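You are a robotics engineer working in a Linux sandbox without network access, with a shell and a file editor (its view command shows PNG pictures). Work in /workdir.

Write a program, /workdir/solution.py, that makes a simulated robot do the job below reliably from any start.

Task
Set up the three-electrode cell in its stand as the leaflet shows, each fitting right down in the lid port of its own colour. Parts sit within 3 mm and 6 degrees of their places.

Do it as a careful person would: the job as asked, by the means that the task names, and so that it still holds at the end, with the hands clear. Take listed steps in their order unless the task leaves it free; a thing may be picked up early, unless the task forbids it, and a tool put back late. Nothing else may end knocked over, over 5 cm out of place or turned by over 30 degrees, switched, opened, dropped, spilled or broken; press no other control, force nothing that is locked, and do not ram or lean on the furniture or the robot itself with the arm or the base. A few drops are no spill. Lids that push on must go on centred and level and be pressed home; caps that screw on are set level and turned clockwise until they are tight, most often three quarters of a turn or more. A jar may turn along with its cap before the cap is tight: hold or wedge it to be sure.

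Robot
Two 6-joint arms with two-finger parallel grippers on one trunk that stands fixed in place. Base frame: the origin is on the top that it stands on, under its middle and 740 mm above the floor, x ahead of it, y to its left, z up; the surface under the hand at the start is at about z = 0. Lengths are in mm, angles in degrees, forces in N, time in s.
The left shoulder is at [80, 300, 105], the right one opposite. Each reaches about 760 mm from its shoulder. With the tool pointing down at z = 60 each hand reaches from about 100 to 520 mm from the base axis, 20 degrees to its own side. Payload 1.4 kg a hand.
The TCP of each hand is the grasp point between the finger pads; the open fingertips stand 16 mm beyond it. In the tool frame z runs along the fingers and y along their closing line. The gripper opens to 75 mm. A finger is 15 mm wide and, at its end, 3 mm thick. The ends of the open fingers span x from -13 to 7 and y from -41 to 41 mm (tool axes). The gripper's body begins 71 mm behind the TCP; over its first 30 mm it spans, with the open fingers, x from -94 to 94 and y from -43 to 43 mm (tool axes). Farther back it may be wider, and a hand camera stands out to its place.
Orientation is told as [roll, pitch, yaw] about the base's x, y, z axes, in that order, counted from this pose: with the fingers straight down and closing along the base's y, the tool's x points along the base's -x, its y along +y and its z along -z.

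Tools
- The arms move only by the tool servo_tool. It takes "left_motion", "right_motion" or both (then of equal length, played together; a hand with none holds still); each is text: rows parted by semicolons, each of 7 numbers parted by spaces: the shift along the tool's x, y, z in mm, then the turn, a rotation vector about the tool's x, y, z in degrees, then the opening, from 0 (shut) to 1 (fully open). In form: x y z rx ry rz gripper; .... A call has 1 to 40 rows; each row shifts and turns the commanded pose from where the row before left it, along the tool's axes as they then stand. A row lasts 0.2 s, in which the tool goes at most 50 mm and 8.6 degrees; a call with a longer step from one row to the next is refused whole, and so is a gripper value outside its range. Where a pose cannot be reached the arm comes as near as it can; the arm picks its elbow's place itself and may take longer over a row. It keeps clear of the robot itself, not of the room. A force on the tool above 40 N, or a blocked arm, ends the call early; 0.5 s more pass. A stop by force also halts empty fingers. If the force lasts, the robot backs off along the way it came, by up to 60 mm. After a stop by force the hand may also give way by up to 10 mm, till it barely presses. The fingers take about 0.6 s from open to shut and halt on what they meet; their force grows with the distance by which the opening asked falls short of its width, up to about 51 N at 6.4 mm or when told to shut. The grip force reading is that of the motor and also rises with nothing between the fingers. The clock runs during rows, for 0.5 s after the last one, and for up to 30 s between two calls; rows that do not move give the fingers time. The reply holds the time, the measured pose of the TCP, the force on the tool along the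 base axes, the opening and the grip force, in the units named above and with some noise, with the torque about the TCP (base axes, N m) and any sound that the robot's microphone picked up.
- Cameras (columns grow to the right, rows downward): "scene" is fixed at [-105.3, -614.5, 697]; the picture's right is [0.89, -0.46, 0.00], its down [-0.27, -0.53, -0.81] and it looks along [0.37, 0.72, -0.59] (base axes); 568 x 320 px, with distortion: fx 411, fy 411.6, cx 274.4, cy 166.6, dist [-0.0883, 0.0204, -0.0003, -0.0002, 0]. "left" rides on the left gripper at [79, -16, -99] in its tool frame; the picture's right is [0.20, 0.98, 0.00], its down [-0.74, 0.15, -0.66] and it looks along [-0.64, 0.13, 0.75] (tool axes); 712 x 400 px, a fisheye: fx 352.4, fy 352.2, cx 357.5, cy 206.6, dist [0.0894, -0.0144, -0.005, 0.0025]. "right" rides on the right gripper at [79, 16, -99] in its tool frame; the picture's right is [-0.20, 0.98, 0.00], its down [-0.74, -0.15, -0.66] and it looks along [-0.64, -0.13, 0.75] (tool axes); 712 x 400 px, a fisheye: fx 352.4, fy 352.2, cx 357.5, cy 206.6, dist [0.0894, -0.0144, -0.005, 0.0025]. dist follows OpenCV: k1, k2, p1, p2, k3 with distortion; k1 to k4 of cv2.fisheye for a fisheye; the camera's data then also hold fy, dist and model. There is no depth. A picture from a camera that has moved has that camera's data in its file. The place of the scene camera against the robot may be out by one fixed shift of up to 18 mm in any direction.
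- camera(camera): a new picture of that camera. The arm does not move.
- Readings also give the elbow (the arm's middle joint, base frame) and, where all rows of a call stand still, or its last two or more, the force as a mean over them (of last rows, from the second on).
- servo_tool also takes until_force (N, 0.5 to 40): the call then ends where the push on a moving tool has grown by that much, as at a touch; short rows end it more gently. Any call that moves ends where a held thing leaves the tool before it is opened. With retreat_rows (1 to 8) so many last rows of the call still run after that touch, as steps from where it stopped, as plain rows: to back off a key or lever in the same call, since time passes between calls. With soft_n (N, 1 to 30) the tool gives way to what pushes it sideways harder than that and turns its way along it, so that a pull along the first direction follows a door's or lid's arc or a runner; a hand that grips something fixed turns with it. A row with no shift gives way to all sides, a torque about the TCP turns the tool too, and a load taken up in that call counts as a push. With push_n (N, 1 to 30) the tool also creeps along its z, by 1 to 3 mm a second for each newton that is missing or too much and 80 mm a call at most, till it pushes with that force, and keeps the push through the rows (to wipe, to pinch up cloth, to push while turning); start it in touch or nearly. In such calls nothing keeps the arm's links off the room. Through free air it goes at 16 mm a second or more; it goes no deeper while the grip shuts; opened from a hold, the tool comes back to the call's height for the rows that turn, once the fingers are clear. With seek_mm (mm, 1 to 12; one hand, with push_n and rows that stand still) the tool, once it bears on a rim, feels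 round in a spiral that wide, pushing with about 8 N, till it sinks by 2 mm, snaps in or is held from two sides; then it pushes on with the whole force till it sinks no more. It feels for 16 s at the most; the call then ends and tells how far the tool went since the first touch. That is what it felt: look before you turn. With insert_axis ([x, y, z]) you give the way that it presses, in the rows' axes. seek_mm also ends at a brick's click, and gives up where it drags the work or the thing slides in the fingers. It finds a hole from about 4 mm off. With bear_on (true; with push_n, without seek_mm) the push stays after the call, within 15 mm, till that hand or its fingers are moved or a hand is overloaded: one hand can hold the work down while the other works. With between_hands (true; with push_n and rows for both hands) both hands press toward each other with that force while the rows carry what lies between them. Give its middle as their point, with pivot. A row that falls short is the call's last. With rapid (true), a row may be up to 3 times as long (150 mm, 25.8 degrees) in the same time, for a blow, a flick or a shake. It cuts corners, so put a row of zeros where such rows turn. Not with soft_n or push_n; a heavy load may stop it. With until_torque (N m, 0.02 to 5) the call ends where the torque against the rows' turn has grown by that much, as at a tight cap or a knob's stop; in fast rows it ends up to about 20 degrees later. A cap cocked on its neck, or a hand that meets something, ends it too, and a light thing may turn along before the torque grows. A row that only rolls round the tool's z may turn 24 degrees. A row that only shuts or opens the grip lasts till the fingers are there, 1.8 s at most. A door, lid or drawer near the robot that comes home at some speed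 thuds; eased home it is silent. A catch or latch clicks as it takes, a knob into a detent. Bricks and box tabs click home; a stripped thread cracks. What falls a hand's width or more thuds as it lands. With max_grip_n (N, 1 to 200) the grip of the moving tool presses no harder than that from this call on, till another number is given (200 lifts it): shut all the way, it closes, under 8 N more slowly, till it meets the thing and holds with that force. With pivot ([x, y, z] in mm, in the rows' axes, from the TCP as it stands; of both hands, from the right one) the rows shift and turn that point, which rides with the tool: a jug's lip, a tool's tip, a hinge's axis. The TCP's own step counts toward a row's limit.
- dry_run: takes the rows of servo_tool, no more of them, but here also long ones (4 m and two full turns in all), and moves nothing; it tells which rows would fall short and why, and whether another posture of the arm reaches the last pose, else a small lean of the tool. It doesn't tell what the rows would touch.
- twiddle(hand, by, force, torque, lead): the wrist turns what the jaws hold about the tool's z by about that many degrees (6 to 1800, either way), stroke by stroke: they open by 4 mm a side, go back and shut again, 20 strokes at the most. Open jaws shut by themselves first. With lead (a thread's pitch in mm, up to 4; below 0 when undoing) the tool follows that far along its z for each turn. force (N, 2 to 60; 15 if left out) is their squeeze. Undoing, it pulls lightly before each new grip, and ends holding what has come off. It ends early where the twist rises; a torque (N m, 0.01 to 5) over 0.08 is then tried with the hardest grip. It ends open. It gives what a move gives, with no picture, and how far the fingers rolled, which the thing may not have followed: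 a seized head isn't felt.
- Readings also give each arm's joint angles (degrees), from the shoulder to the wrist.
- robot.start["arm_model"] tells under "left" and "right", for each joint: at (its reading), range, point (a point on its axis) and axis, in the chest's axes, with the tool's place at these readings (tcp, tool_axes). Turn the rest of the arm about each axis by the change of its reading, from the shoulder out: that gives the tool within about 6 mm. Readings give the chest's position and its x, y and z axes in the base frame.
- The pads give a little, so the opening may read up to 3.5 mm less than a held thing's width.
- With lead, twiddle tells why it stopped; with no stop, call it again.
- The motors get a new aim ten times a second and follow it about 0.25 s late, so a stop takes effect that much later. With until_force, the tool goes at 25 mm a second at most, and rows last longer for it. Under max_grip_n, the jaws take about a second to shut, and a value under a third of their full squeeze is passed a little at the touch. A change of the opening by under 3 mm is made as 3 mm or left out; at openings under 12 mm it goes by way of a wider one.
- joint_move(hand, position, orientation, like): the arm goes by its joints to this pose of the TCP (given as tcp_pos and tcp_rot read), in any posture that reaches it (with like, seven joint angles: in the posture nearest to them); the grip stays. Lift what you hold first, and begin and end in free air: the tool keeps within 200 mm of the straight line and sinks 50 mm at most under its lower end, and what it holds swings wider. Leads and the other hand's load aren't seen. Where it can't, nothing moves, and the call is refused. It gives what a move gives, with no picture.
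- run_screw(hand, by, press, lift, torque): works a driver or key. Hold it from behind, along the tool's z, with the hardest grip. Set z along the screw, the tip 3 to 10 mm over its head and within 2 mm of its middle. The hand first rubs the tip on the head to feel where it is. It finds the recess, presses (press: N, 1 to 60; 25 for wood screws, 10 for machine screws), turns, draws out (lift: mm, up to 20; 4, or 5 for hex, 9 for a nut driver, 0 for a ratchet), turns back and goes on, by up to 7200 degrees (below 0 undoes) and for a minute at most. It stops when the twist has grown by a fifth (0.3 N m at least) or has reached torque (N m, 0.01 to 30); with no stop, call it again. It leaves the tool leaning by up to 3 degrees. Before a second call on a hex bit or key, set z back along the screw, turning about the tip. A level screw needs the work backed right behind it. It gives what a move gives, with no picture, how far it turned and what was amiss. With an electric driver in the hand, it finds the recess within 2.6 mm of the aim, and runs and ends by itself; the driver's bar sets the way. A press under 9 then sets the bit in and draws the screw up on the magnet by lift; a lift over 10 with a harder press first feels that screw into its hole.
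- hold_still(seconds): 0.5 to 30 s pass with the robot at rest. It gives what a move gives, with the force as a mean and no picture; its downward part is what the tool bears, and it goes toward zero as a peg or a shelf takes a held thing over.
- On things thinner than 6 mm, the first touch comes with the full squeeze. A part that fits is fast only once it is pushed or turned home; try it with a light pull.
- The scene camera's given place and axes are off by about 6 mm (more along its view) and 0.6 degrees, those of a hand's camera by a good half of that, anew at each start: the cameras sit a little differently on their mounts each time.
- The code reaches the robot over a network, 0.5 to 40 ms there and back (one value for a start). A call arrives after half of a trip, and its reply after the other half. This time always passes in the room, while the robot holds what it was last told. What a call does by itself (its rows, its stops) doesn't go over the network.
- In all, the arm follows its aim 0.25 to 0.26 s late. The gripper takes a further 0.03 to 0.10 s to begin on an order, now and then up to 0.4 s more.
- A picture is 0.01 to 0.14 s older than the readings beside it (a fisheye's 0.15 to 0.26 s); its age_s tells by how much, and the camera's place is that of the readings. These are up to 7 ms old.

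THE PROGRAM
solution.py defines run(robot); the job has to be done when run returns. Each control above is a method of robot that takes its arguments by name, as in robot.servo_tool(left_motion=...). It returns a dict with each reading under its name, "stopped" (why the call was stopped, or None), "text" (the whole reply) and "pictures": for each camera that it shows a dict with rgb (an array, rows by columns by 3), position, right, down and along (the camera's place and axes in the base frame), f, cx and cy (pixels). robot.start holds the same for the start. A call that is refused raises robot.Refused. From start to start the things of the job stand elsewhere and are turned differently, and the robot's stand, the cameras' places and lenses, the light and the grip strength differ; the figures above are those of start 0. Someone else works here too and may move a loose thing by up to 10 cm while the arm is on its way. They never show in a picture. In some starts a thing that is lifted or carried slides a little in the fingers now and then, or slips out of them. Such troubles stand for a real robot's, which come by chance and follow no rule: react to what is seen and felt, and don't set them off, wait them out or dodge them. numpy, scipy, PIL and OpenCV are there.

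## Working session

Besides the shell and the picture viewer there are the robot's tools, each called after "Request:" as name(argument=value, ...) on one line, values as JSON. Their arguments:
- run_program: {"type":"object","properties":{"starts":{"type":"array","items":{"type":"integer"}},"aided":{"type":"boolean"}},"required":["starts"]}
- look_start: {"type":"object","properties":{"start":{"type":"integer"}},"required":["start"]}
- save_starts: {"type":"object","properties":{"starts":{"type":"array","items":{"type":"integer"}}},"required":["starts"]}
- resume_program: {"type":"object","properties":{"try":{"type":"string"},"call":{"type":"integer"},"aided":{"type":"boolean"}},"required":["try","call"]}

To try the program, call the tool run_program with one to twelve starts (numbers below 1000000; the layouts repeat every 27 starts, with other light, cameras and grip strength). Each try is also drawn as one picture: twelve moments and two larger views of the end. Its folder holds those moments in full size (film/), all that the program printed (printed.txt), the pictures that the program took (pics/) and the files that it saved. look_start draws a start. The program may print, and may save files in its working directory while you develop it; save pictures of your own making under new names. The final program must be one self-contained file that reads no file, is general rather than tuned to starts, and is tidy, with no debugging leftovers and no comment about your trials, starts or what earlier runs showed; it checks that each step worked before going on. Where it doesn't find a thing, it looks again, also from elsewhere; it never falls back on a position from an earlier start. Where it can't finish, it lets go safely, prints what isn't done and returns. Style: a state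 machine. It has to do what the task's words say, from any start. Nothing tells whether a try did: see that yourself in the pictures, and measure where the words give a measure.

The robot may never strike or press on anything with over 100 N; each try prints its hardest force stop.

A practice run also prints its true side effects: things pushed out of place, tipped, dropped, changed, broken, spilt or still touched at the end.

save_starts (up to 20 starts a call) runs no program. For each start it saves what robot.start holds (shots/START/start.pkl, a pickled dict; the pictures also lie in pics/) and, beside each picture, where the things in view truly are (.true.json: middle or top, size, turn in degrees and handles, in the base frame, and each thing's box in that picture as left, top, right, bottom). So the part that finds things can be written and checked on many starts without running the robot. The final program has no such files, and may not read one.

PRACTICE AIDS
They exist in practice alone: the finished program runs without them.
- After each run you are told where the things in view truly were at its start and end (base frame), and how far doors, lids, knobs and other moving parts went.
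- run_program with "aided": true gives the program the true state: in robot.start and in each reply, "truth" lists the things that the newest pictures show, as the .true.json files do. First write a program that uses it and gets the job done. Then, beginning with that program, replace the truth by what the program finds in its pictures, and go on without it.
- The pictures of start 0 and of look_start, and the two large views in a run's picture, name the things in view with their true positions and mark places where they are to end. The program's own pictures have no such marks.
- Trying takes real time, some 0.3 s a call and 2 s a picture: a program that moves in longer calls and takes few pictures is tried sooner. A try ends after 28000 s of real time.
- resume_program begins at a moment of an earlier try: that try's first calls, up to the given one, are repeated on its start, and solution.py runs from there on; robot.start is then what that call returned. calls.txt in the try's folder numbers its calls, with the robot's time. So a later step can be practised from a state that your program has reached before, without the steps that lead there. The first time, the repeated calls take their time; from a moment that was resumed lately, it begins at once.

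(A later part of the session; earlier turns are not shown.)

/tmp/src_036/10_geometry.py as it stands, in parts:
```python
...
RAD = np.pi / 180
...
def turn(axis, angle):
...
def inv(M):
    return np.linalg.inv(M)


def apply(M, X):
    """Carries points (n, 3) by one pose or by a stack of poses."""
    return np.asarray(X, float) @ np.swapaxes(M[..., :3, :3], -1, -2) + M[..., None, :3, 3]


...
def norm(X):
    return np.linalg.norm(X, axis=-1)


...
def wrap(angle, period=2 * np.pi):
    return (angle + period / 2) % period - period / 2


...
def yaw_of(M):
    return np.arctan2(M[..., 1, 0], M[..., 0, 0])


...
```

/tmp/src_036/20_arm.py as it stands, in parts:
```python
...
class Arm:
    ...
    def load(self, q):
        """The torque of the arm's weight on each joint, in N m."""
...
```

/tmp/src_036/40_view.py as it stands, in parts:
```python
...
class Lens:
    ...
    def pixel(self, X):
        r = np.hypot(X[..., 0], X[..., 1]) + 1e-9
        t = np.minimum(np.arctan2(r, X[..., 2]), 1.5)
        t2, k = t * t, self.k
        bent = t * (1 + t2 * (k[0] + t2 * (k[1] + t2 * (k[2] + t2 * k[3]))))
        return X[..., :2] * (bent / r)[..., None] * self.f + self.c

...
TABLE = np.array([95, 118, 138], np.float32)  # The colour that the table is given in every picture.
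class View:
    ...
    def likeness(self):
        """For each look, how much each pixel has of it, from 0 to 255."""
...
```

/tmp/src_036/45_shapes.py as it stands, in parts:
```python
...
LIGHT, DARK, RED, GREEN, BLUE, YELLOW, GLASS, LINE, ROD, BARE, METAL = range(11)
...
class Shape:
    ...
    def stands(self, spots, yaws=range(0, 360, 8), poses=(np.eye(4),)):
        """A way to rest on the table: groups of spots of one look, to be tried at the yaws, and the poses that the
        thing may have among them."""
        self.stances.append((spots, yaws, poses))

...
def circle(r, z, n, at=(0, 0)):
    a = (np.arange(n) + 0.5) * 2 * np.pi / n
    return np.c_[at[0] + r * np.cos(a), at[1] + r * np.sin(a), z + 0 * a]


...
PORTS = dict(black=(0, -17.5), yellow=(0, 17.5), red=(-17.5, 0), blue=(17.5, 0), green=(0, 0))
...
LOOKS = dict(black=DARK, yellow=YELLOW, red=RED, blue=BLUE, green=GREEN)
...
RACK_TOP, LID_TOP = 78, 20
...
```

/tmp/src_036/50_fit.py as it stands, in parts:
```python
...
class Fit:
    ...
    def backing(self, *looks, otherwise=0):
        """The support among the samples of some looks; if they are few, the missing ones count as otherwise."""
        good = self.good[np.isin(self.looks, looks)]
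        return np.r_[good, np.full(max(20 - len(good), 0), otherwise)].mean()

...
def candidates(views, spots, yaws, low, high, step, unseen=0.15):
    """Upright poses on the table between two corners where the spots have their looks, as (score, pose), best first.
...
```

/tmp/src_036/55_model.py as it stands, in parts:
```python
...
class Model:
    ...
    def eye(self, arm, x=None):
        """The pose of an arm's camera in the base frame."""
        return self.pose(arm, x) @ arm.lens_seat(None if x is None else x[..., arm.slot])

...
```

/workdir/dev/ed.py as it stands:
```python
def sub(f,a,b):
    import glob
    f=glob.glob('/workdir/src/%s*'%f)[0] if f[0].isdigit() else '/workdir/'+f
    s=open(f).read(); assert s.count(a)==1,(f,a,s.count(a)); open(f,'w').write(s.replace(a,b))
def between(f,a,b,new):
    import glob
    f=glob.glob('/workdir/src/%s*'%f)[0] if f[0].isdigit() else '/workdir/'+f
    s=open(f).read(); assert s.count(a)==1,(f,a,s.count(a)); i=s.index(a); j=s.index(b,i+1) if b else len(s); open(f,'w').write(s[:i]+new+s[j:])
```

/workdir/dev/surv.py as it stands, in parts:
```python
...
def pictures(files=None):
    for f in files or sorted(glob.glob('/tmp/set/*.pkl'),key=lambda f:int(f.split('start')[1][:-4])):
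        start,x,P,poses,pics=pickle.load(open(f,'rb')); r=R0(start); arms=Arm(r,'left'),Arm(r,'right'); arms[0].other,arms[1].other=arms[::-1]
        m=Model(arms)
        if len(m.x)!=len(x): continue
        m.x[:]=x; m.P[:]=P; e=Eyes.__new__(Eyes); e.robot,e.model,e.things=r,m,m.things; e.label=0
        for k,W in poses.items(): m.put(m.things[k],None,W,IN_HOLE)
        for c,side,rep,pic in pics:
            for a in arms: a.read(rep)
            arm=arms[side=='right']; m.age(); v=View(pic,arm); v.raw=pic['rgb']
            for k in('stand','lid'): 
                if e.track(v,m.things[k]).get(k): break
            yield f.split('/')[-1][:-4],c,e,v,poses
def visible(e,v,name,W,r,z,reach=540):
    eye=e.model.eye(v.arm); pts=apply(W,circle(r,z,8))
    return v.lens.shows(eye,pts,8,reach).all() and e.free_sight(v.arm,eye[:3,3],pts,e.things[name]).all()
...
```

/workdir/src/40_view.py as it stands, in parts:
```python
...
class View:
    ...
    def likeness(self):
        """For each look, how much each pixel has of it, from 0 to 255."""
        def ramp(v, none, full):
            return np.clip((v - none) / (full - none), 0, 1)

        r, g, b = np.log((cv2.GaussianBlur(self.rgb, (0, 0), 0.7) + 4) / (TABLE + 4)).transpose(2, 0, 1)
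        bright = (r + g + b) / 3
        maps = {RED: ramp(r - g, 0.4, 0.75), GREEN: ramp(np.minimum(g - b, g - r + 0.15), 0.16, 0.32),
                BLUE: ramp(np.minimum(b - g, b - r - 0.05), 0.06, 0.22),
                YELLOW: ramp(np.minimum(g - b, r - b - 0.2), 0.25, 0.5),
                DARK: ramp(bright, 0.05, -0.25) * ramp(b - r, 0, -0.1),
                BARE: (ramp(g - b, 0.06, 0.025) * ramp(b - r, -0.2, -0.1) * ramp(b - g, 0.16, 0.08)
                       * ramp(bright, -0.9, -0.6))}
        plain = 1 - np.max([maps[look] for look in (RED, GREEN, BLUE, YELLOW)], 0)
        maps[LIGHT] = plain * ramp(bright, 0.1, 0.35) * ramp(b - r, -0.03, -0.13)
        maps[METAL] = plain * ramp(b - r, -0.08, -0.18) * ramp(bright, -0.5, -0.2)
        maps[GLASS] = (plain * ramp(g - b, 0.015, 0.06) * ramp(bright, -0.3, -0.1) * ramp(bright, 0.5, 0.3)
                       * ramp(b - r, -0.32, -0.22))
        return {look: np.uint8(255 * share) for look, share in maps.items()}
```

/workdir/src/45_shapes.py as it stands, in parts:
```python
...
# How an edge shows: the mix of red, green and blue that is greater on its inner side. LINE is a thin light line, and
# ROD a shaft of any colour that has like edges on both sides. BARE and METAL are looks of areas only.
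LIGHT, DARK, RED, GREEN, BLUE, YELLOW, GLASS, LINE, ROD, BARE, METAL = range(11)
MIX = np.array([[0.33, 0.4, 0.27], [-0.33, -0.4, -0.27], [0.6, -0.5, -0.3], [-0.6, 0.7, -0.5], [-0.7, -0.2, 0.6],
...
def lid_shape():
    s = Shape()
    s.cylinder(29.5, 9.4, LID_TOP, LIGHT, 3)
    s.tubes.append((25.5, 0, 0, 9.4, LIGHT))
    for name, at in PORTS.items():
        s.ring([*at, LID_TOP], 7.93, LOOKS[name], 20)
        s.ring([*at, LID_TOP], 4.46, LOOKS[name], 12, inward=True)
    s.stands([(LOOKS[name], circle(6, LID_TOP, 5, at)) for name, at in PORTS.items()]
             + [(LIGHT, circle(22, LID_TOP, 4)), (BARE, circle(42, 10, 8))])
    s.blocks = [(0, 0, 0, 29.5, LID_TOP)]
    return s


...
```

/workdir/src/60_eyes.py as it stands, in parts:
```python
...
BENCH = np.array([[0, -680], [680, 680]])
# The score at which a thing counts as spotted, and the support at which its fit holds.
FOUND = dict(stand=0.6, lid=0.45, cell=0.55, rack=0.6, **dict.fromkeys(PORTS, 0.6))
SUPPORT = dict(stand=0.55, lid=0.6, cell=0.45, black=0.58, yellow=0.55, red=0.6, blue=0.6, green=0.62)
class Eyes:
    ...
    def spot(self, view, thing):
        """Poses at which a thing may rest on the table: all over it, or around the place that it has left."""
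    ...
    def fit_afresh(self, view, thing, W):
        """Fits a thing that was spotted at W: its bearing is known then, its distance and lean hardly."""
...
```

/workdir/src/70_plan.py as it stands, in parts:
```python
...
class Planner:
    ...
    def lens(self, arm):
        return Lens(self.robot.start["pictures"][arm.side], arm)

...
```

```bash
cd /workdir/dev; cat > t68.py <<'E'
from surv import *
def ramp(v, none, full): return np.clip((v - none) / (full - none), 0, 1)
out=[]
for name,c,e,v,poses in pictures():
    W=poses['lid']; eye=e.model.eye(v.arm); vis=visible(e,v,'lid',W,30,20)
    low=np.log((cv2.GaussianBlur(v.rgb,(0,0),0.7)+4)/(TABLE+4)).min(2)
    top=cv2.dilate(low,np.ones((11,11)))
    v.likeness[20]=np.uint8(255*ramp(low,0.03,0.2)); v.likeness[21]=np.uint8(255*ramp(top-low,0.15,0.35)*ramp(top,0.03,0.2))
    spots=[(20,np.vstack([circle(22,LID_TOP,4),circle(26,LID_TOP,8)])),(21,np.vstack([circle(4,LID_TOP,3,at) for at in PORTS.values()])),(BARE,circle(42,10,8))]
    C=candidates([(v.lens,eye,v.likeness,v.lens.hidden)],spots,range(0,90,8),*BENCH,3)
    near=[(s,M) for s,M in C if norm((M-W)[:2,3])<30]; far=[(s,M) for s,M in C if norm((M-W)[:2,3])>=30]
    uv=v.lens.pixel(apply(inv(eye)@W,circle(22,LID_TOP,4))).round().astype(int)
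    out.append((name[4:].replace('start',''),c,vis,round(float(near[0][0]),2) if near else 0,round(wrap(yaw_of(near[0][1])-yaw_of(W),np.pi/2)/RAD) if near else 0,[(round(float(s),2),*M[:2,3].round().tolist()) for s,M in far],round(float(np.median(low[uv[:,1],uv[:,0]])),2) if vis else 0))
pickle.dump(out,open('/tmp/t68.pkl','wb'))
V=[o for o in out if o[2]]; s=np.array([o[3] for o in V]); print(len(V),np.percentile(s,[0,5,10,25,50,75]).round(2)); print(sorted((o[3],o[0],o[1],o[4],o[6]) for o in V)[:14])
print('yaw err',np.percentile([abs(o[4]) for o in V],[50,75,90,100]),'white',np.percentile([o[6] for o in V],[0,5,25,50,100]))
F=np.array([f[0] for o in out for f in o[5]]); print(len(out),'false',[(t,int((F>t).sum())) for t in(.5,.6,.65,.7,.75,.8)]); print(sorted(((f,o[0],o[1]) for o in out for f in o[5]),reverse=True)[:10])
E
OMP_NUM_THREADS=2 timeout 570 python3 t68.py
```

```text
105 [0.89 0.93 0.94 0.98 1.01 1.02]
[(0.89, '2023', 4, 9, 0.6), (0.92, '1', 4, 1, 0.64), (0.92, '22', 4, -6, 0.5), (0.93, '16', 4, -5, 0.42), (0.93, '2005', 10, -12, 0.54), (0.93, '2016', 4, 0, 0.53), (0.93, '2026', 12, 1, 0.61), (0.93, '28', 4, 9, 0.6), (0.94, '1006', 10, -12, 0.57), (0.94, '103', 4, 2, 0.55), (0.94, '2014', 4, -5, 0.5), (0.94, '30', 4, -1, 0.67), (0.94, '7', 10, 4, 0.57), (0.95, '2014', 6, -5, 0.57)]
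yaw err [ 3.  5.  8. 12.] white [0.21 0.48 0.51 0.56 0.71]
354 false [(0.5, 1458), (0.6, 1159), (0.65, 728), (0.7, 566), (0.75, 266), (0.8, 38)]
[((0.93, 483.0, 478.0), '2001', 6), ((0.92, 531.0, 427.0), '28', 6), ((0.89, 486.0, 478.0), '30', 6), ((0.89, 453.0, 544.0), '2024', 6), ((0.87, 531.0, 433.0), '1', 6), ((0.87, 360.0, 445.0), '2', 6), ((0.86, 630.0, 679.0), '13', 6), ((0.86, 627.0, 661.0), '13', 6), ((0.85, 561.0, 304.0), '2023', 6), ((0.85, 534.0, 430.0), '28', 14)]
```

```bash
cd /workdir/dev; python3 - <<'E'
from ed import *
sub('45',"ROD a shaft of any colour that has like edges on both sides. BARE and METAL are looks of areas only.\nLIGHT, DARK, RED, GREEN, BLUE, YELLOW, GLASS, LINE, ROD, BARE, METAL = range(11)",
 "ROD a shaft of any colour that has like edges on both sides. The rest are looks of areas only: the BARE table, METAL,\n# anything PALE whatever its tint, and a DOT on something pale.\nLIGHT, DARK, RED, GREEN, BLUE, YELLOW, GLASS, LINE, ROD, BARE, METAL, PALE, DOT = range(13)")
between('45',"    s.stands([(LOOKS[name], circle(6, LID_TOP, 5, at))","    s.blocks = [(0, 0, 0, 29.5",'''    s.stands([(PALE, np.vstack([circle(22, LID_TOP, 4), circle(26, LID_TOP, 8)])),
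              (DOT, np.vstack([circle(4, LID_TOP, 3, at) for at in PORTS.values()])), (BARE, circle(42, 10, 8))],
             range(0, 90, 8), turn(2, np.arange(0, 360, 90) * RAD))
''')
sub('40','''        return {look: np.uint8''','''        least = np.min([r, g, b], 0)
        around = cv2.dilate(least, np.ones((11, 11)))
        maps[PALE], maps[DOT] = ramp(least, 0.03, 0.2), ramp(around - least, 0.15, 0.35) * ramp(around, 0.03, 0.2)
        return {look: np.uint8''')
sub('60',"lid=0.45, cell=0.55","lid=0.8, cell=0.55")
E
cat > t69.py <<'E'
from surv import *
out=[]
F=sorted(glob.glob('/tmp/set/*.pkl'))[int(sys.argv[1])::2]
for name,c,e,v,poses in pictures(F):
    W=poses['lid']; eye=e.model.eye(v.arm); vis=visible(e,v,'lid',W,30,20); lid=e.things['lid']; lid.lost=True
    P=list(e.spot(v,lid))
    for k in range(0,len(P),4):
        fits=[e.fit_afresh(v,lid,M) for M in P[k:k+4]]; right=np.argmin([abs(wrap(yaw_of(M)-yaw_of(W))) for M in P[k:k+4]])
        fits=fits[right:]+fits[:right]
        out.append((name[4:].replace('start',''),c,vis,int(norm((P[k]-W)[:2,3])),int(norm((eye-W)[:3,3])),[round(float(f.support),2) for f in fits],[bool(f.holds) for f in fits],[[round(float(f.backing(l)),2) for l in(RED,BLUE,YELLOW,DARK)] for f in fits]))
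    lid.lost=False
pickle.dump(out,open('/tmp/t69_%s.pkl'%sys.argv[1],'wb'))
E
for i in 0 1; do OMP_NUM_THREADS=1 timeout 560 python3 t69.py $i & done; wait
cat > t70.py <<'E'
import pickle,numpy as np
O=pickle.load(open('/tmp/t69_0.pkl','rb'))+pickle.load(open('/tmp/t69_1.pkl','rb'))
for lab,sel in(('visible',[o for o in O if o[2] and o[3]<30]),('other near',[o for o in O if not o[2] and o[3]<90]),('false',[o for o in O if o[3]>=90])):
    print(lab,len(sel),'any holds',sum(any(o[6]) for o in sel),'right holds',sum(o[6][0] for o in sel),'wrong holds',sum(any(o[6][1:]) for o in sel))
    sel=[o for o in sel if any(o[6])]
    if sel: print('   right',np.percentile([o[5][0] for o in sel],[0,5,25,50]).round(2),'wrong',np.percentile([max(o[5][1:]) for o in sel],[50,75,95,100]).round(2))
    for o in sorted(sel,key=lambda o:o[5][0]-max(o[5][1:]))[:6]: print('   ',*o[:2],*o[3:6],o[7][0],o[7][1+int(np.argmax(o[5][1:]))])
E
python3 t70.py
```

```text
visible 105 any holds 105 right holds 105 wrong holds 105
   right [0.75 0.8  0.89 0.94] wrong [0.78 0.81 0.84 0.86]
    2014 4 0 446 [0.85, 0.73, 0.64, 0.68] [0.88, 0.69, 1.0, 0.88] [0.88, 0.0, 0.94, 0.75]
    2014 6 0 433 [0.91, 0.79, 0.63, 0.69] [0.94, 0.88, 1.0, 0.91] [0.94, 0.0, 1.0, 0.88]
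    26 8 2 454 [0.75, 0.63, 0.54, 0.53] [0.72, 0.78, 0.62, 0.72] [0.66, 0.0, 0.66, 0.62]
    22 4 2 496 [0.79, 0.67, 0.55, 0.64] [0.72, 0.69, 0.88, 0.78] [0.78, 0.0, 0.69, 0.72]
    10 4 1 423 [0.9, 0.77, 0.7, 0.67] [0.88, 0.78, 1.0, 0.94] [0.94, 0.0, 0.94, 0.88]
    2004 4 3 457 [0.78, 0.65, 0.45, 0.61] [0.62, 0.78, 0.88, 0.75] [0.62, 0.0, 0.66, 0.84]
other near 42 any holds 31 right holds 31 wrong holds 21
   right [0.62 0.62 0.66 0.92] wrong [0.74 0.82 0.86 0.91]
    2 6 36 745 [0.62, 0.56, 0.35, 0.5] [0.62, 0.53, 0.59, 0.56] [0.62, 0.09, 0.62, 0.62]
    2 6 11 745 [0.62, 0.56, 0.49, 0.5] [0.62, 0.53, 0.62, 0.56] [0.62, 0.06, 0.62, 0.62]
    1019 6 1 697 [0.64, 0.56, 0.41, 0.51] [0.62, 0.47, 0.62, 0.5] [0.41, 0.0, 0.62, 0.59]
    20 6 2 692 [0.7, 0.62, 0.6, 0.6] [0.62, 0.59, 0.59, 0.69] [0.66, 0.0, 0.62, 0.72]
    26 26 2 681 [0.64, 0.56, 0.51, 0.46] [0.59, 0.56, 0.62, 0.62] [0.62, 0.0, 0.56, 0.59]
    117 8 13 368 [0.99, 0.8, 0.91, 0.79] [0.3, 1.0, 1.0, 1.0] [0.88, 0.0, 0.94, 0.91]
false 37 any holds 0 right holds 0 wrong holds 0
```

```bash
cd /workdir; ls; ls runs 2>/dev/null | tail -5; wc -l src/*.py
```

```text
__pycache__
dev
pics
runs
shots
solution.py
src
start0
037_start26
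037_start28
037_start3
037_start30
037_start6
   114 src/10_geometry.py
   287 src/20_arm.py
   120 src/30_room.py
   117 src/40_view.py
   232 src/45_shapes.py
   167 src/50_fit.py
   122 src/55_model.py
   273 src/60_eyes.py
   220 src/70_plan.py
   550 src/80_job.py
  2202 total
```

```bash
cd /workdir; cat src/55_model.py src/60_eyes.py
```

```text
# ---------------------------------------------------------------- where everything is

class Thing:
    """A part of the job. Its pose is kept relative to its parent: the table (None), another thing or an arm."""

    def __init__(self, name, slot):
        self.name, self.shape, self.slot = name, SHAPES[name], slot
        self.parent, self.local = None, None
        self.lost, self.fell = True, False

    def root(self):
        """The thing at the bottom of the pile that this one belongs to."""
        return self.parent.root() if isinstance(self.parent, Thing) else self

    def placed(self):
        return not self.lost and not self.root().lost


class Model:
    """A Kalman filter over the errors of both arms and the poses of all things."""

    def __init__(self, arms):
        n = len(ERROR_MEAN)
        self.arms = arms
        self.things = {name: Thing(name, slice(2 * n + 6 * k, 2 * n + 6 * k + 6)) for k, name in enumerate(SHAPES)}
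        self.x = np.r_[ERROR_MEAN, ERROR_MEAN, np.zeros(6 * len(SHAPES))]
        self.P = np.diag(np.r_[ERROR_SIGMA, ERROR_SIGMA, np.zeros(6 * len(SHAPES))] ** 2)
        self.last = {arm: arm.q for arm in arms}
        for k, arm in enumerate(arms):
            arm.slot = slice(k * n, k * n + n)
            arm.error = self.x[arm.slot]
            self.update(lambda x: self.pose(arm, x), arm.tcp, np.diag([3.5 ** -2] * 3 + [0] * 3))

    def pose(self, node, x=None):
        """The pose of a thing or of a tool in the base frame, for the state x or a stack of states."""
        x = self.x if x is None else x
        if node is None:
            return np.eye(4)
        if isinstance(node, Arm):
            return node.true_frames(node.q, x[..., node.slot])[-1]
        return self.pose(node.parent, x) @ node.local @ small(x[..., node.slot])

    def eye(self, arm, x=None):
        """The pose of an arm's camera in the base frame."""
        return self.pose(arm, x) @ arm.lens_seat(None if x is None else x[..., arm.slot])

    def linearise(self, predict, M, x):
        """How far predict(x) is from M, as a small pose, and how that changes with x."""
        d = unsmall(inv(M) @ predict(x + np.vstack([0 * x, 1e-5 * np.eye(len(x))])))
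        return d[0], (d[1:] - d[0]).T / 1e-5

    def expect(self, predict):
        """A pose that follows from the state, and its covariance."""
        M = predict(self.x)
        H = self.linearise(predict, M, self.x)[1]
        return M, H @ self.P @ H.T

    def update(self, predict, M, information, pull=np.zeros(6)):
        """Takes in that the pose predict(state) was measured as M."""
        damp = np.linalg.inv(np.eye(6) + information * (0.08 * UNITS) ** 2)
        information, pull, x = damp @ information, damp @ pull, self.x
        for _ in range(3):
            d, H = self.linearise(predict, M, x)
            gain = self.P @ H.T @ np.linalg.inv(np.eye(6) + information @ H @ self.P @ H.T)
            x = self.x + gain @ (pull - information @ (d + H @ (self.x - x)))
        self.x[:] = x
        self.P -= gain @ information @ H @ self.P
        self.P = (self.P + self.P.T) / 2

    def age(self):
        """Lets the unexplained rest of each arm's error fade with the way that the arm has come."""
        for arm in self.arms:
            if self.last[arm] is not arm.q:
                keep = np.exp(-(effort(arm.q - self.last[arm]) / RAD + 2) / 45)
                k = arm.slot.start + np.r_[REST, STRAY]
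                self.x[k] *= keep
                self.P[k] *= keep
                self.P[:, k] *= keep
                self.P[k, k] += (1 - keep ** 2) * ERROR_SIGMA[np.r_[REST, STRAY]] ** 2
                self.last[arm] = arm.q

    def put(self, thing, parent, local, spread):
        """Forgets all about a thing's pose and starts from this one."""
        thing.parent, thing.local, thing.lost = parent, local, False
        self.x[thing.slot] = self.P[thing.slot] = self.P[:, thing.slot] = 0
        self.loosen(thing, spread)

    def loosen(self, thing, spread):
        """Adds to the covariance of a thing's pose."""
        self.P[thing.slot, thing.slot] += spread

    def slack(self, thing):
        """How far a thing may slide unnoticed on the table, in its seat or in the fingers."""
        if isinstance(thing.parent, Arm):
            return spread_about(inv(thing.local), np.array([2, 0.2, 3, 0.4, 5, 0.4])) + doubt(0, 0, 2, 0, 0, 2)
        if thing.parent is None:
            return resting(thing.local, NUDGED)
        return doubt(0.4, 0.4, 0.2, 1, 1, 4 * (thing.name == "lid"))

    def children(self, parent):
        return [name for name, thing in self.things.items() if thing.parent is parent and not thing.lost]

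    def blocks(self, things):
        """Blocks (x, y, yaw, half length, half width, rounding, top) around those things that stand somewhere."""
        blocks = []
        for thing in things:
            if thing.local is not None and thing.root().local is not None and thing.root().parent is None:
                M = self.pose(thing)
                for y, a, b, r, top in thing.shape.blocks:
                    x, y, z = apply(M, [(0, y, top)])[0]
                    blocks.append((x, y, yaw_of(M), a, b, r, z + r * norm(M[2, :2])))
        return blocks

    def save(self):
        return self.x.copy(), self.P.copy(), [(t, t.parent, t.local, t.lost) for t in self.things.values()]

    def restore(self, saved):
        self.x[:], self.P[:] = saved[:2]
        for thing, *state in saved[2]:
            thing.parent, thing.local, thing.lost = state


# ---------------------------------------------------------------- looking

def doubt(*sigma):
    """The covariance of a small pose with these deviations in mm and degrees."""
    return np.diag(np.square(sigma * UNITS))


def resting(M, spread):
    """The covariance, in its own axes, of a thing that rests at M and has the covariance spread along the table."""
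    R = np.kron(np.eye(2), M[:3, :3])
    return R.T @ (spread + doubt(0, 0, 0.5, 1.5, 1.5, 0) * (M[2, 3] > 1)) @ R


ON_TABLE = doubt(100, 100, 0.1, 0.03, 0.03, 10)
IN_HOLE = doubt(0.3, 0.3, 0.15, 0.5, 0.5, 0.01)
NUDGED = doubt(4, 4, 0, 0, 0, 4)
SPOTTED = doubt(5, 5, 0, 0, 0, 2.5)
BLUR = doubt(0.25, 0.25, 0.25, 0.1, 0.1, 0.1)
# Places on a long side of the stand, in three rows: 93 where the label would be, then bare ones on either hand.
LETTERING = np.array([(x, 55, z) for x in np.r_[-30:31:2, -58:-43:2, 44:59:2] for z in (7, 8.5, 10)])
# How the cell may come to rest when it falls onto the stand: leaning in the ring, or upright on it or beside it.
LEANS = [shift([x, 0, 57]) @ turn(1, lean * RAD) @ shift([0, 0, -35]) for x, lean in ((12.3, 58.5), (13.3, 53.5))]
PERCHES = [(turn(2, yaw * RAD) @ M, spread_about(inv(M), np.array([1.1, 1.1, 0.8, 1.5, 1.5, 6])))
           for yaw in range(0, 360, 15) for M in LEANS]
PERCHES += [(shift(at), doubt(5, 5, 0.3, 0.5, 0.5, 0)) for at in np.vstack(
    [circle(13, 35, 6), circle(27, 35, 12), mirrored([(67, 16, 15), (62, 34, 15), (50, 49, 15)])])]
BENCH = np.array([[0, -680], [680, 680]])
# The score at which a thing counts as spotted, and the support at which its fit holds.
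FOUND = dict(stand=0.6, lid=0.8, cell=0.55, rack=0.6, **dict.fromkeys(PORTS, 0.6))
SUPPORT = dict(stand=0.55, lid=0.6, cell=0.45, black=0.58, yellow=0.55, red=0.6, blue=0.6, green=0.62)


class Eyes:
    """Takes pictures and keeps the model up to date with what they show."""

    def __init__(self, robot, model):
        self.robot, self.model, self.things = robot, model, model.things
        self.label, self.leaflet_score, self.album, self.view = 0.0, 0.0, [], None
        self.spots = np.mgrid[60:620:40, -640:641:40, 20:21].reshape(3, -1).T.astype(float)
        self.unseen = {name: np.ones(len(self.spots)) for name in FOUND}
        for arm in model.arms:
            self.seat_camera(View(robot.start["pictures"][arm.side], arm, fingers=True))
            self.find_leaflet(View(robot.start["pictures"][arm.side], arm))

    def seat_camera(self, view):
        """Finds where the camera sits on the hand from the fingers that it sees."""
        def fingers(x):
            return inv(view.arm.lens_seat(x[..., view.arm.slot]))

        fit = Fit(view, fingers_shape(view.arm.width), *self.model.expect(fingers))
        if fit.support > 0.6:
            self.model.update(fingers, fit.M, fit.information, fit.pull)

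    def oriented(self, arm):
        """Whether the arm's camera knows which way is up."""
        spread = self.model.expect(lambda x: inv(self.model.eye(arm, x)))[1]
        return spread[3, 3] + spread[4, 4] < (1.3 * RAD) ** 2

    def look(self, arm):
        """Takes a picture. Returns, for the things that should show in it, whether they did."""
        self.model.age()
        view = self.view = View(self.robot.camera(camera=arm.side)["pictures"][arm.side], arm)
        seen = {}
        for name in ("stand", "lid", "rack", "cell", *PORTS):
            thing = self.things[name]
            if name not in ("stand", "lid") and not self.oriented(arm):
                break
            if name not in seen and not thing.lost:
                seen.update(self.track(view, thing))
            if thing.parent is None and (thing.lost or thing.fell or seen.get(name) is False):
                seen.update(self.find(view, thing))
        if self.oriented(arm):
            for name, weights in self.unseen.items():
                weights[self.covers(view.lens, self.model.eye(arm), self.things[name].fell)] *= 0.2
        if len(self.album) < 10:
            self.find_leaflet(view)
        return seen

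    def covers(self, lens, eyes, fallen):
        """Which places of the table a camera at eyes shows well enough. A fallen thing takes a close, steep look."""
        steep = unit(eyes[..., None, :3, 3] - self.spots)[..., 2] > 0.75
        return lens.shows(eyes, self.spots, 50, 400) & steep if fallen else lens.shows(eyes, self.spots, 35, 540)

    def find_leaflet(self, view):
        """Places the leaflet by this picture and all before it together, for each one shows only a part of it."""
        leaflet, views = self.things["leaflet"], []
        spots, yaws, _ = leaflet.shape.stances[0]
        self.album.append((view.arm, view.arm.q, view.lens, {look: view.likeness[look] for look, _ in spots}))
        blocks = self.model.blocks([thing for thing in self.things.values() if thing is not leaflet])
        for arm, q, lens, maps in self.album:
            if self.oriented(arm):
                eye, hidden = arm.hand(q) @ arm.lens_seat(), np.uint8(lens.hidden)
                for x, y, yaw, a, b, r, top in blocks:
                    X = apply(inv(eye) @ upright(x, y, 0, yaw), mirrored([(a + r, b + r, 0), (a + r, b + r, top)]))
                    if X[:, 2].min() > 0:
                        cv2.fillConvexPoly(hidden, cv2.convexHull(np.int32(lens.pixel(X))), 1)
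                views.append((lens, eye, maps, hidden > 0))
        found = views and candidates(views, spots, yaws, (250, -680), (580, 680), 8, 0.5)
        if found and found[0][0] > 0.7:
            self.leaflet_score = found[0][0]
            self.model.put(leaflet, None, found[0][1], NUDGED)

    def unhidden(self, eyes, points, but):
        """Which points no thing hides from their eyes."""
        free = np.ones(len(points), bool)
        for other in self.things.values():
            if other is not but and other.placed():
                M = inv(self.model.pose(other))
                free &= ~other.shape.hides(apply(M, points), apply(M, eyes), 0.3)
        return free

    def free_sight(self, arm, eye, points, but):
        """Which points are hidden from an arm's camera at eye neither by a thing nor by an arm."""
        free = self.unhidden(eye[None], points, but)
        for each in self.model.arms:
            free &= ~each.hides(each.q, points, eye[None], each is not arm)
        return free

    def fit(self, view, thing, M, spread):
        """Fits a thing from the guess M, and notes whether enough of it shows and whether the fit holds."""
        eye = self.model.eye(view.arm)
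        fit = Fit(view, (LYING_SHAPES if lying(eye @ M) else SHAPES)[thing.name], M, spread + BLUR,
                  lambda X: self.free_sight(view.arm, eye[:3, 3], apply(eye, X), thing))
        fit.shows = fit.count >= 18 and (thing.name in PORTS or fit.share > 0.25)
        fit.holds = fit.shows and fit.support > SUPPORT[thing.name] and fit.surprise < 30
        if thing.name == "stand":
            fit.holds &= fit.backing(DARK, otherwise=1) > 0.25  # Its ring fits at any turn; only its plate tells.
        return fit

    def sighting(self, view, thing):
        """A thing's pose in the camera's frame, as a function of the state."""
        return lambda x: inv(self.model.eye(view.arm, x)) @ self.model.pose(thing, x)

    def take_in(self, view, thing, fit):
        """Updates the model by a fit."""
        self.model.update(self.sighting(view, thing), fit.M, fit.information, fit.pull)
        if thing.name == "stand":
            self.read_label(view, fit.M)
        return {thing.name: True}

    def track(self, view, thing):
        """Looks for a thing where it should be, and if it is not there, as far off as it may have slid."""
        if not thing.placed():
            return {}
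        if thing.name == "rack":
            seen = {}
            for name in sorted(self.model.children(thing), key=SUPPORT.get, reverse=True):
                seen.update(self.track(view, self.things[name]))
            return {**seen, "rack": sum(seen.values()) >= len(seen) / 2} if seen else {}
        M, spread = self.model.expect(self.sighting(view, thing))
        if norm(M[:3, 3]) > (800 if thing.name == "stand" else 480):
            return {}
        fit = self.fit(view, thing, M, spread)
        if fit.shows and not fit.holds:
            slack = self.model.slack(thing)
            loose, slid = self.fit(view, thing, M, spread + slack), 0
            for slide in (15, 30) if thing.name == "cell" and isinstance(thing.parent, Arm) else ():
                lower = self.fit(view, thing, M @ shift(-slide * UP), spread + slack)
                if lower.holds and lower.support > max(0.55, loose.support + 0.1):
                    loose, slid = lower, slide
            if loose.holds and (slid or fit.surprise > 20 or loose.support > fit.support + 0.18):
                thing.local = thing.local @ shift(-slid * UP)
                self.model.loosen(thing, slack)
                fit = loose
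            fit.holds = loose.holds
        if fit.holds:
            return self.take_in(view, thing, fit)
        return {thing.name: False} if fit.count >= 30 and (thing.name in PORTS or fit.share > 0.5) else {}

    def spot(self, view, thing):
        """Poses at which a thing may rest on the table: all over it, or around the place that it has left."""
        was = None if thing.local is None else self.model.pose(thing)
        region = BENCH if thing.lost else was[:2, 3] + [[-140], [140]]
        heads = [(LOOKS[n], [(SLOTS[n], 0, RACK_TOP + k * HEAD_TOP[n]) for k in (0.3, 0.6, 0.85)])
                 for n in self.model.children(thing) if thing.name == "rack"]
        picture = view.lens, self.model.eye(view.arm), view.likeness, view.lens.hidden
        for spots, yaws, poses in thing.shape.stances[:None if thing.fell else 1]:
            for score, W in candidates([picture], spots + heads, yaws, *region, 3):
                for pose in W @ np.array(poses) if score > FOUND[thing.name] and not self.crowded(thing, W) else ():
                    # The stand looks much the same both ways round, so it keeps the way that it had.
                    about = thing.name == "stand" and was is not None and pose[:2, 0] @ was[:2, 0] < 0
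                    yield pose @ turn(2, np.pi * about)

    def find(self, view, thing):
        """Looks for a thing on the table and takes the pose that fits best."""
        if thing.name == "rack":
            return self.find_rack(view, thing)
        fits = [(self.fit_afresh(view, thing, W), W) for W in self.spot(view, thing)]
        fits = [(fit, W) for fit, W in fits if fit.holds]
        fits.sort(key=lambda pair: -pair[0].support - pair[0].backing(LINE, ROD))
        if thing.fell: note("      found", [(round(f.support, 2), round(f.backing(LINE, ROD), 2), f.count, W[:3, 3].round(), W[:3, 2].round(1)) for f, W in fits]) #DEV
        if not fits:
            return self.find_perched(view, thing) if thing.lost and thing.fell else {}
        fit, W = fits[0]
        if thing.lost or not self.agrees(view, thing, fit):
            self.model.put(thing, None, W, resting(W, ON_TABLE))
        return self.take_in(view, thing, fit)

    def find_rack(self, view, rack):
        """The rack is known by the fittings in it."""
        for W in list(self.spot(view, rack)):
            saved, M = self.model.save(), inv(self.model.eye(view.arm)) @ W
            self.model.put(rack, None, W, ON_TABLE)
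            self.model.update(self.sighting(view, rack), M, np.linalg.pinv(SPOTTED))
            seen = self.track(view, rack)
            if seen.get("rack"):
                return seen
            self.model.restore(saved)
        return {}

    def find_perched(self, view, thing):
        """Looks whether the cell has fallen onto the stand."""
        stand, fits = self.things["stand"], []
        for local, play in PERCHES if thing.name == "cell" and stand.placed() else ():
            M, spread = self.model.expect(lambda x: self.sighting(view, stand)(x) @ local)
            fit = self.fit(view, thing, M, spread + play)
            if fit.share > 0.5 and fit.support > 0.6 and fit.backing(LINE) > 0.65 and fit.surprise < 13:
                fits.append((fit.support + fit.backing(LINE), fit, local, play))
        note("      perched", [(round(f.support, 2), round(f.backing(LINE), 2), L[:3, 3].round()) for _, f, L, _ in fits]) #DEV
        if not fits:
            return {}
        _, fit, local, play = max(fits, key=lambda found: found[0])
        self.model.put(thing, stand, local, play)
        return self.take_in(view, thing, fit)

    def fit_afresh(self, view, thing, W):
        """Fits a thing that was spotted at W: its bearing is known then, its distance and lean hardly."""
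        M, spread = self.model.expect(lambda x: inv(self.model.eye(view.arm, x)) @ W)
        sight = unit(inv(M)[:3, 3])
        bearing = np.zeros((6, 6))
        bearing[:3, :3] = (np.eye(3) - np.outer(sight, sight)) / 4 ** 2
        spread = np.linalg.inv(np.linalg.inv(spread + resting(W, ON_TABLE)) + bearing)
        fit = self.fit(view, thing, M, spread)
        fit = self.fit(view, thing, fit.M, spread / 4) if fit.support > 0.25 and fit.surprise < 30 else fit
        if thing.name in PORTS:
            fit.holds &= fit.share > 0.5 and fit.count > 30 and fit.support > 0.8
        elif lying(W):
            # Only its graduation tells which end of a lying cell is open.
            fit.holds &= fit.share > 0.7 and fit.support > 0.7 and fit.backing(LINE) > 0.83
        else:
            fit.holds &= fit.share > 0.5 and fit.count > 60 and (thing.name != "stand" or fit.backing(DARK) > 0.45)
        return fit

    def agrees(self, view, thing, fit):
        """Whether a fit agrees with where the thing is thought to be."""
        M, spread = self.model.expect(self.sighting(view, thing))
        d = unsmall(inv(M) @ fit.M)
        return d @ np.linalg.solve(np.eye(6) + fit.information @ (spread + BLUR), fit.information @ d) < 25

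    def crowded(self, thing, W):
        """Whether another known thing already stands at W."""
        blocks = self.model.blocks([t for t in self.things.values() if t.root() is not thing and t.name != "leaflet"])
        return block_gaps(blocks, W[:3, 3]) < 15

    def long_side(self, arm, lens, eye, W):
        """For an arm's camera at eye and the stand at W: the long side that faces it (the sign of its y), the pixels of
        LETTERING there, and how legible that is: 0 if it is hidden or seen too flat, 1 or more if it is plain."""
        side = np.sign((inv(W) @ eye)[1, 3])
        points = apply(W, LETTERING * [1, side, 1])
        uv = lens.pixel(apply(inv(eye), points))
        tall = side * np.linalg.det([unit(uv[48] - uv[45]), (uv[47] - uv[45]) / 3])
        clear = tall > 0.3 and lens.usable(uv).all()
        clear = clear and self.free_sight(arm, eye[:3, 3], points, self.things["stand"]).all()
        return side, uv, clear * (tall - 0.3) / 0.3

    def read_label(self, view, M):
        """Weighs up whether the stand's label is on the long side towards its -y (above 0) or on the other."""
        eye = self.model.eye(view.arm)
        side, uv, legible = self.long_side(view.arm, view.lens, eye, eye @ M)
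        level = cv2.remap(view.rgb, uv[None].astype(np.float32), None, cv2.INTER_LINEAR)[0].mean(1)
        self.label -= side * min(legible, 1) * np.clip((level[:93].mean() - level[93:].mean() - 11) / 6, -1, 1)
```

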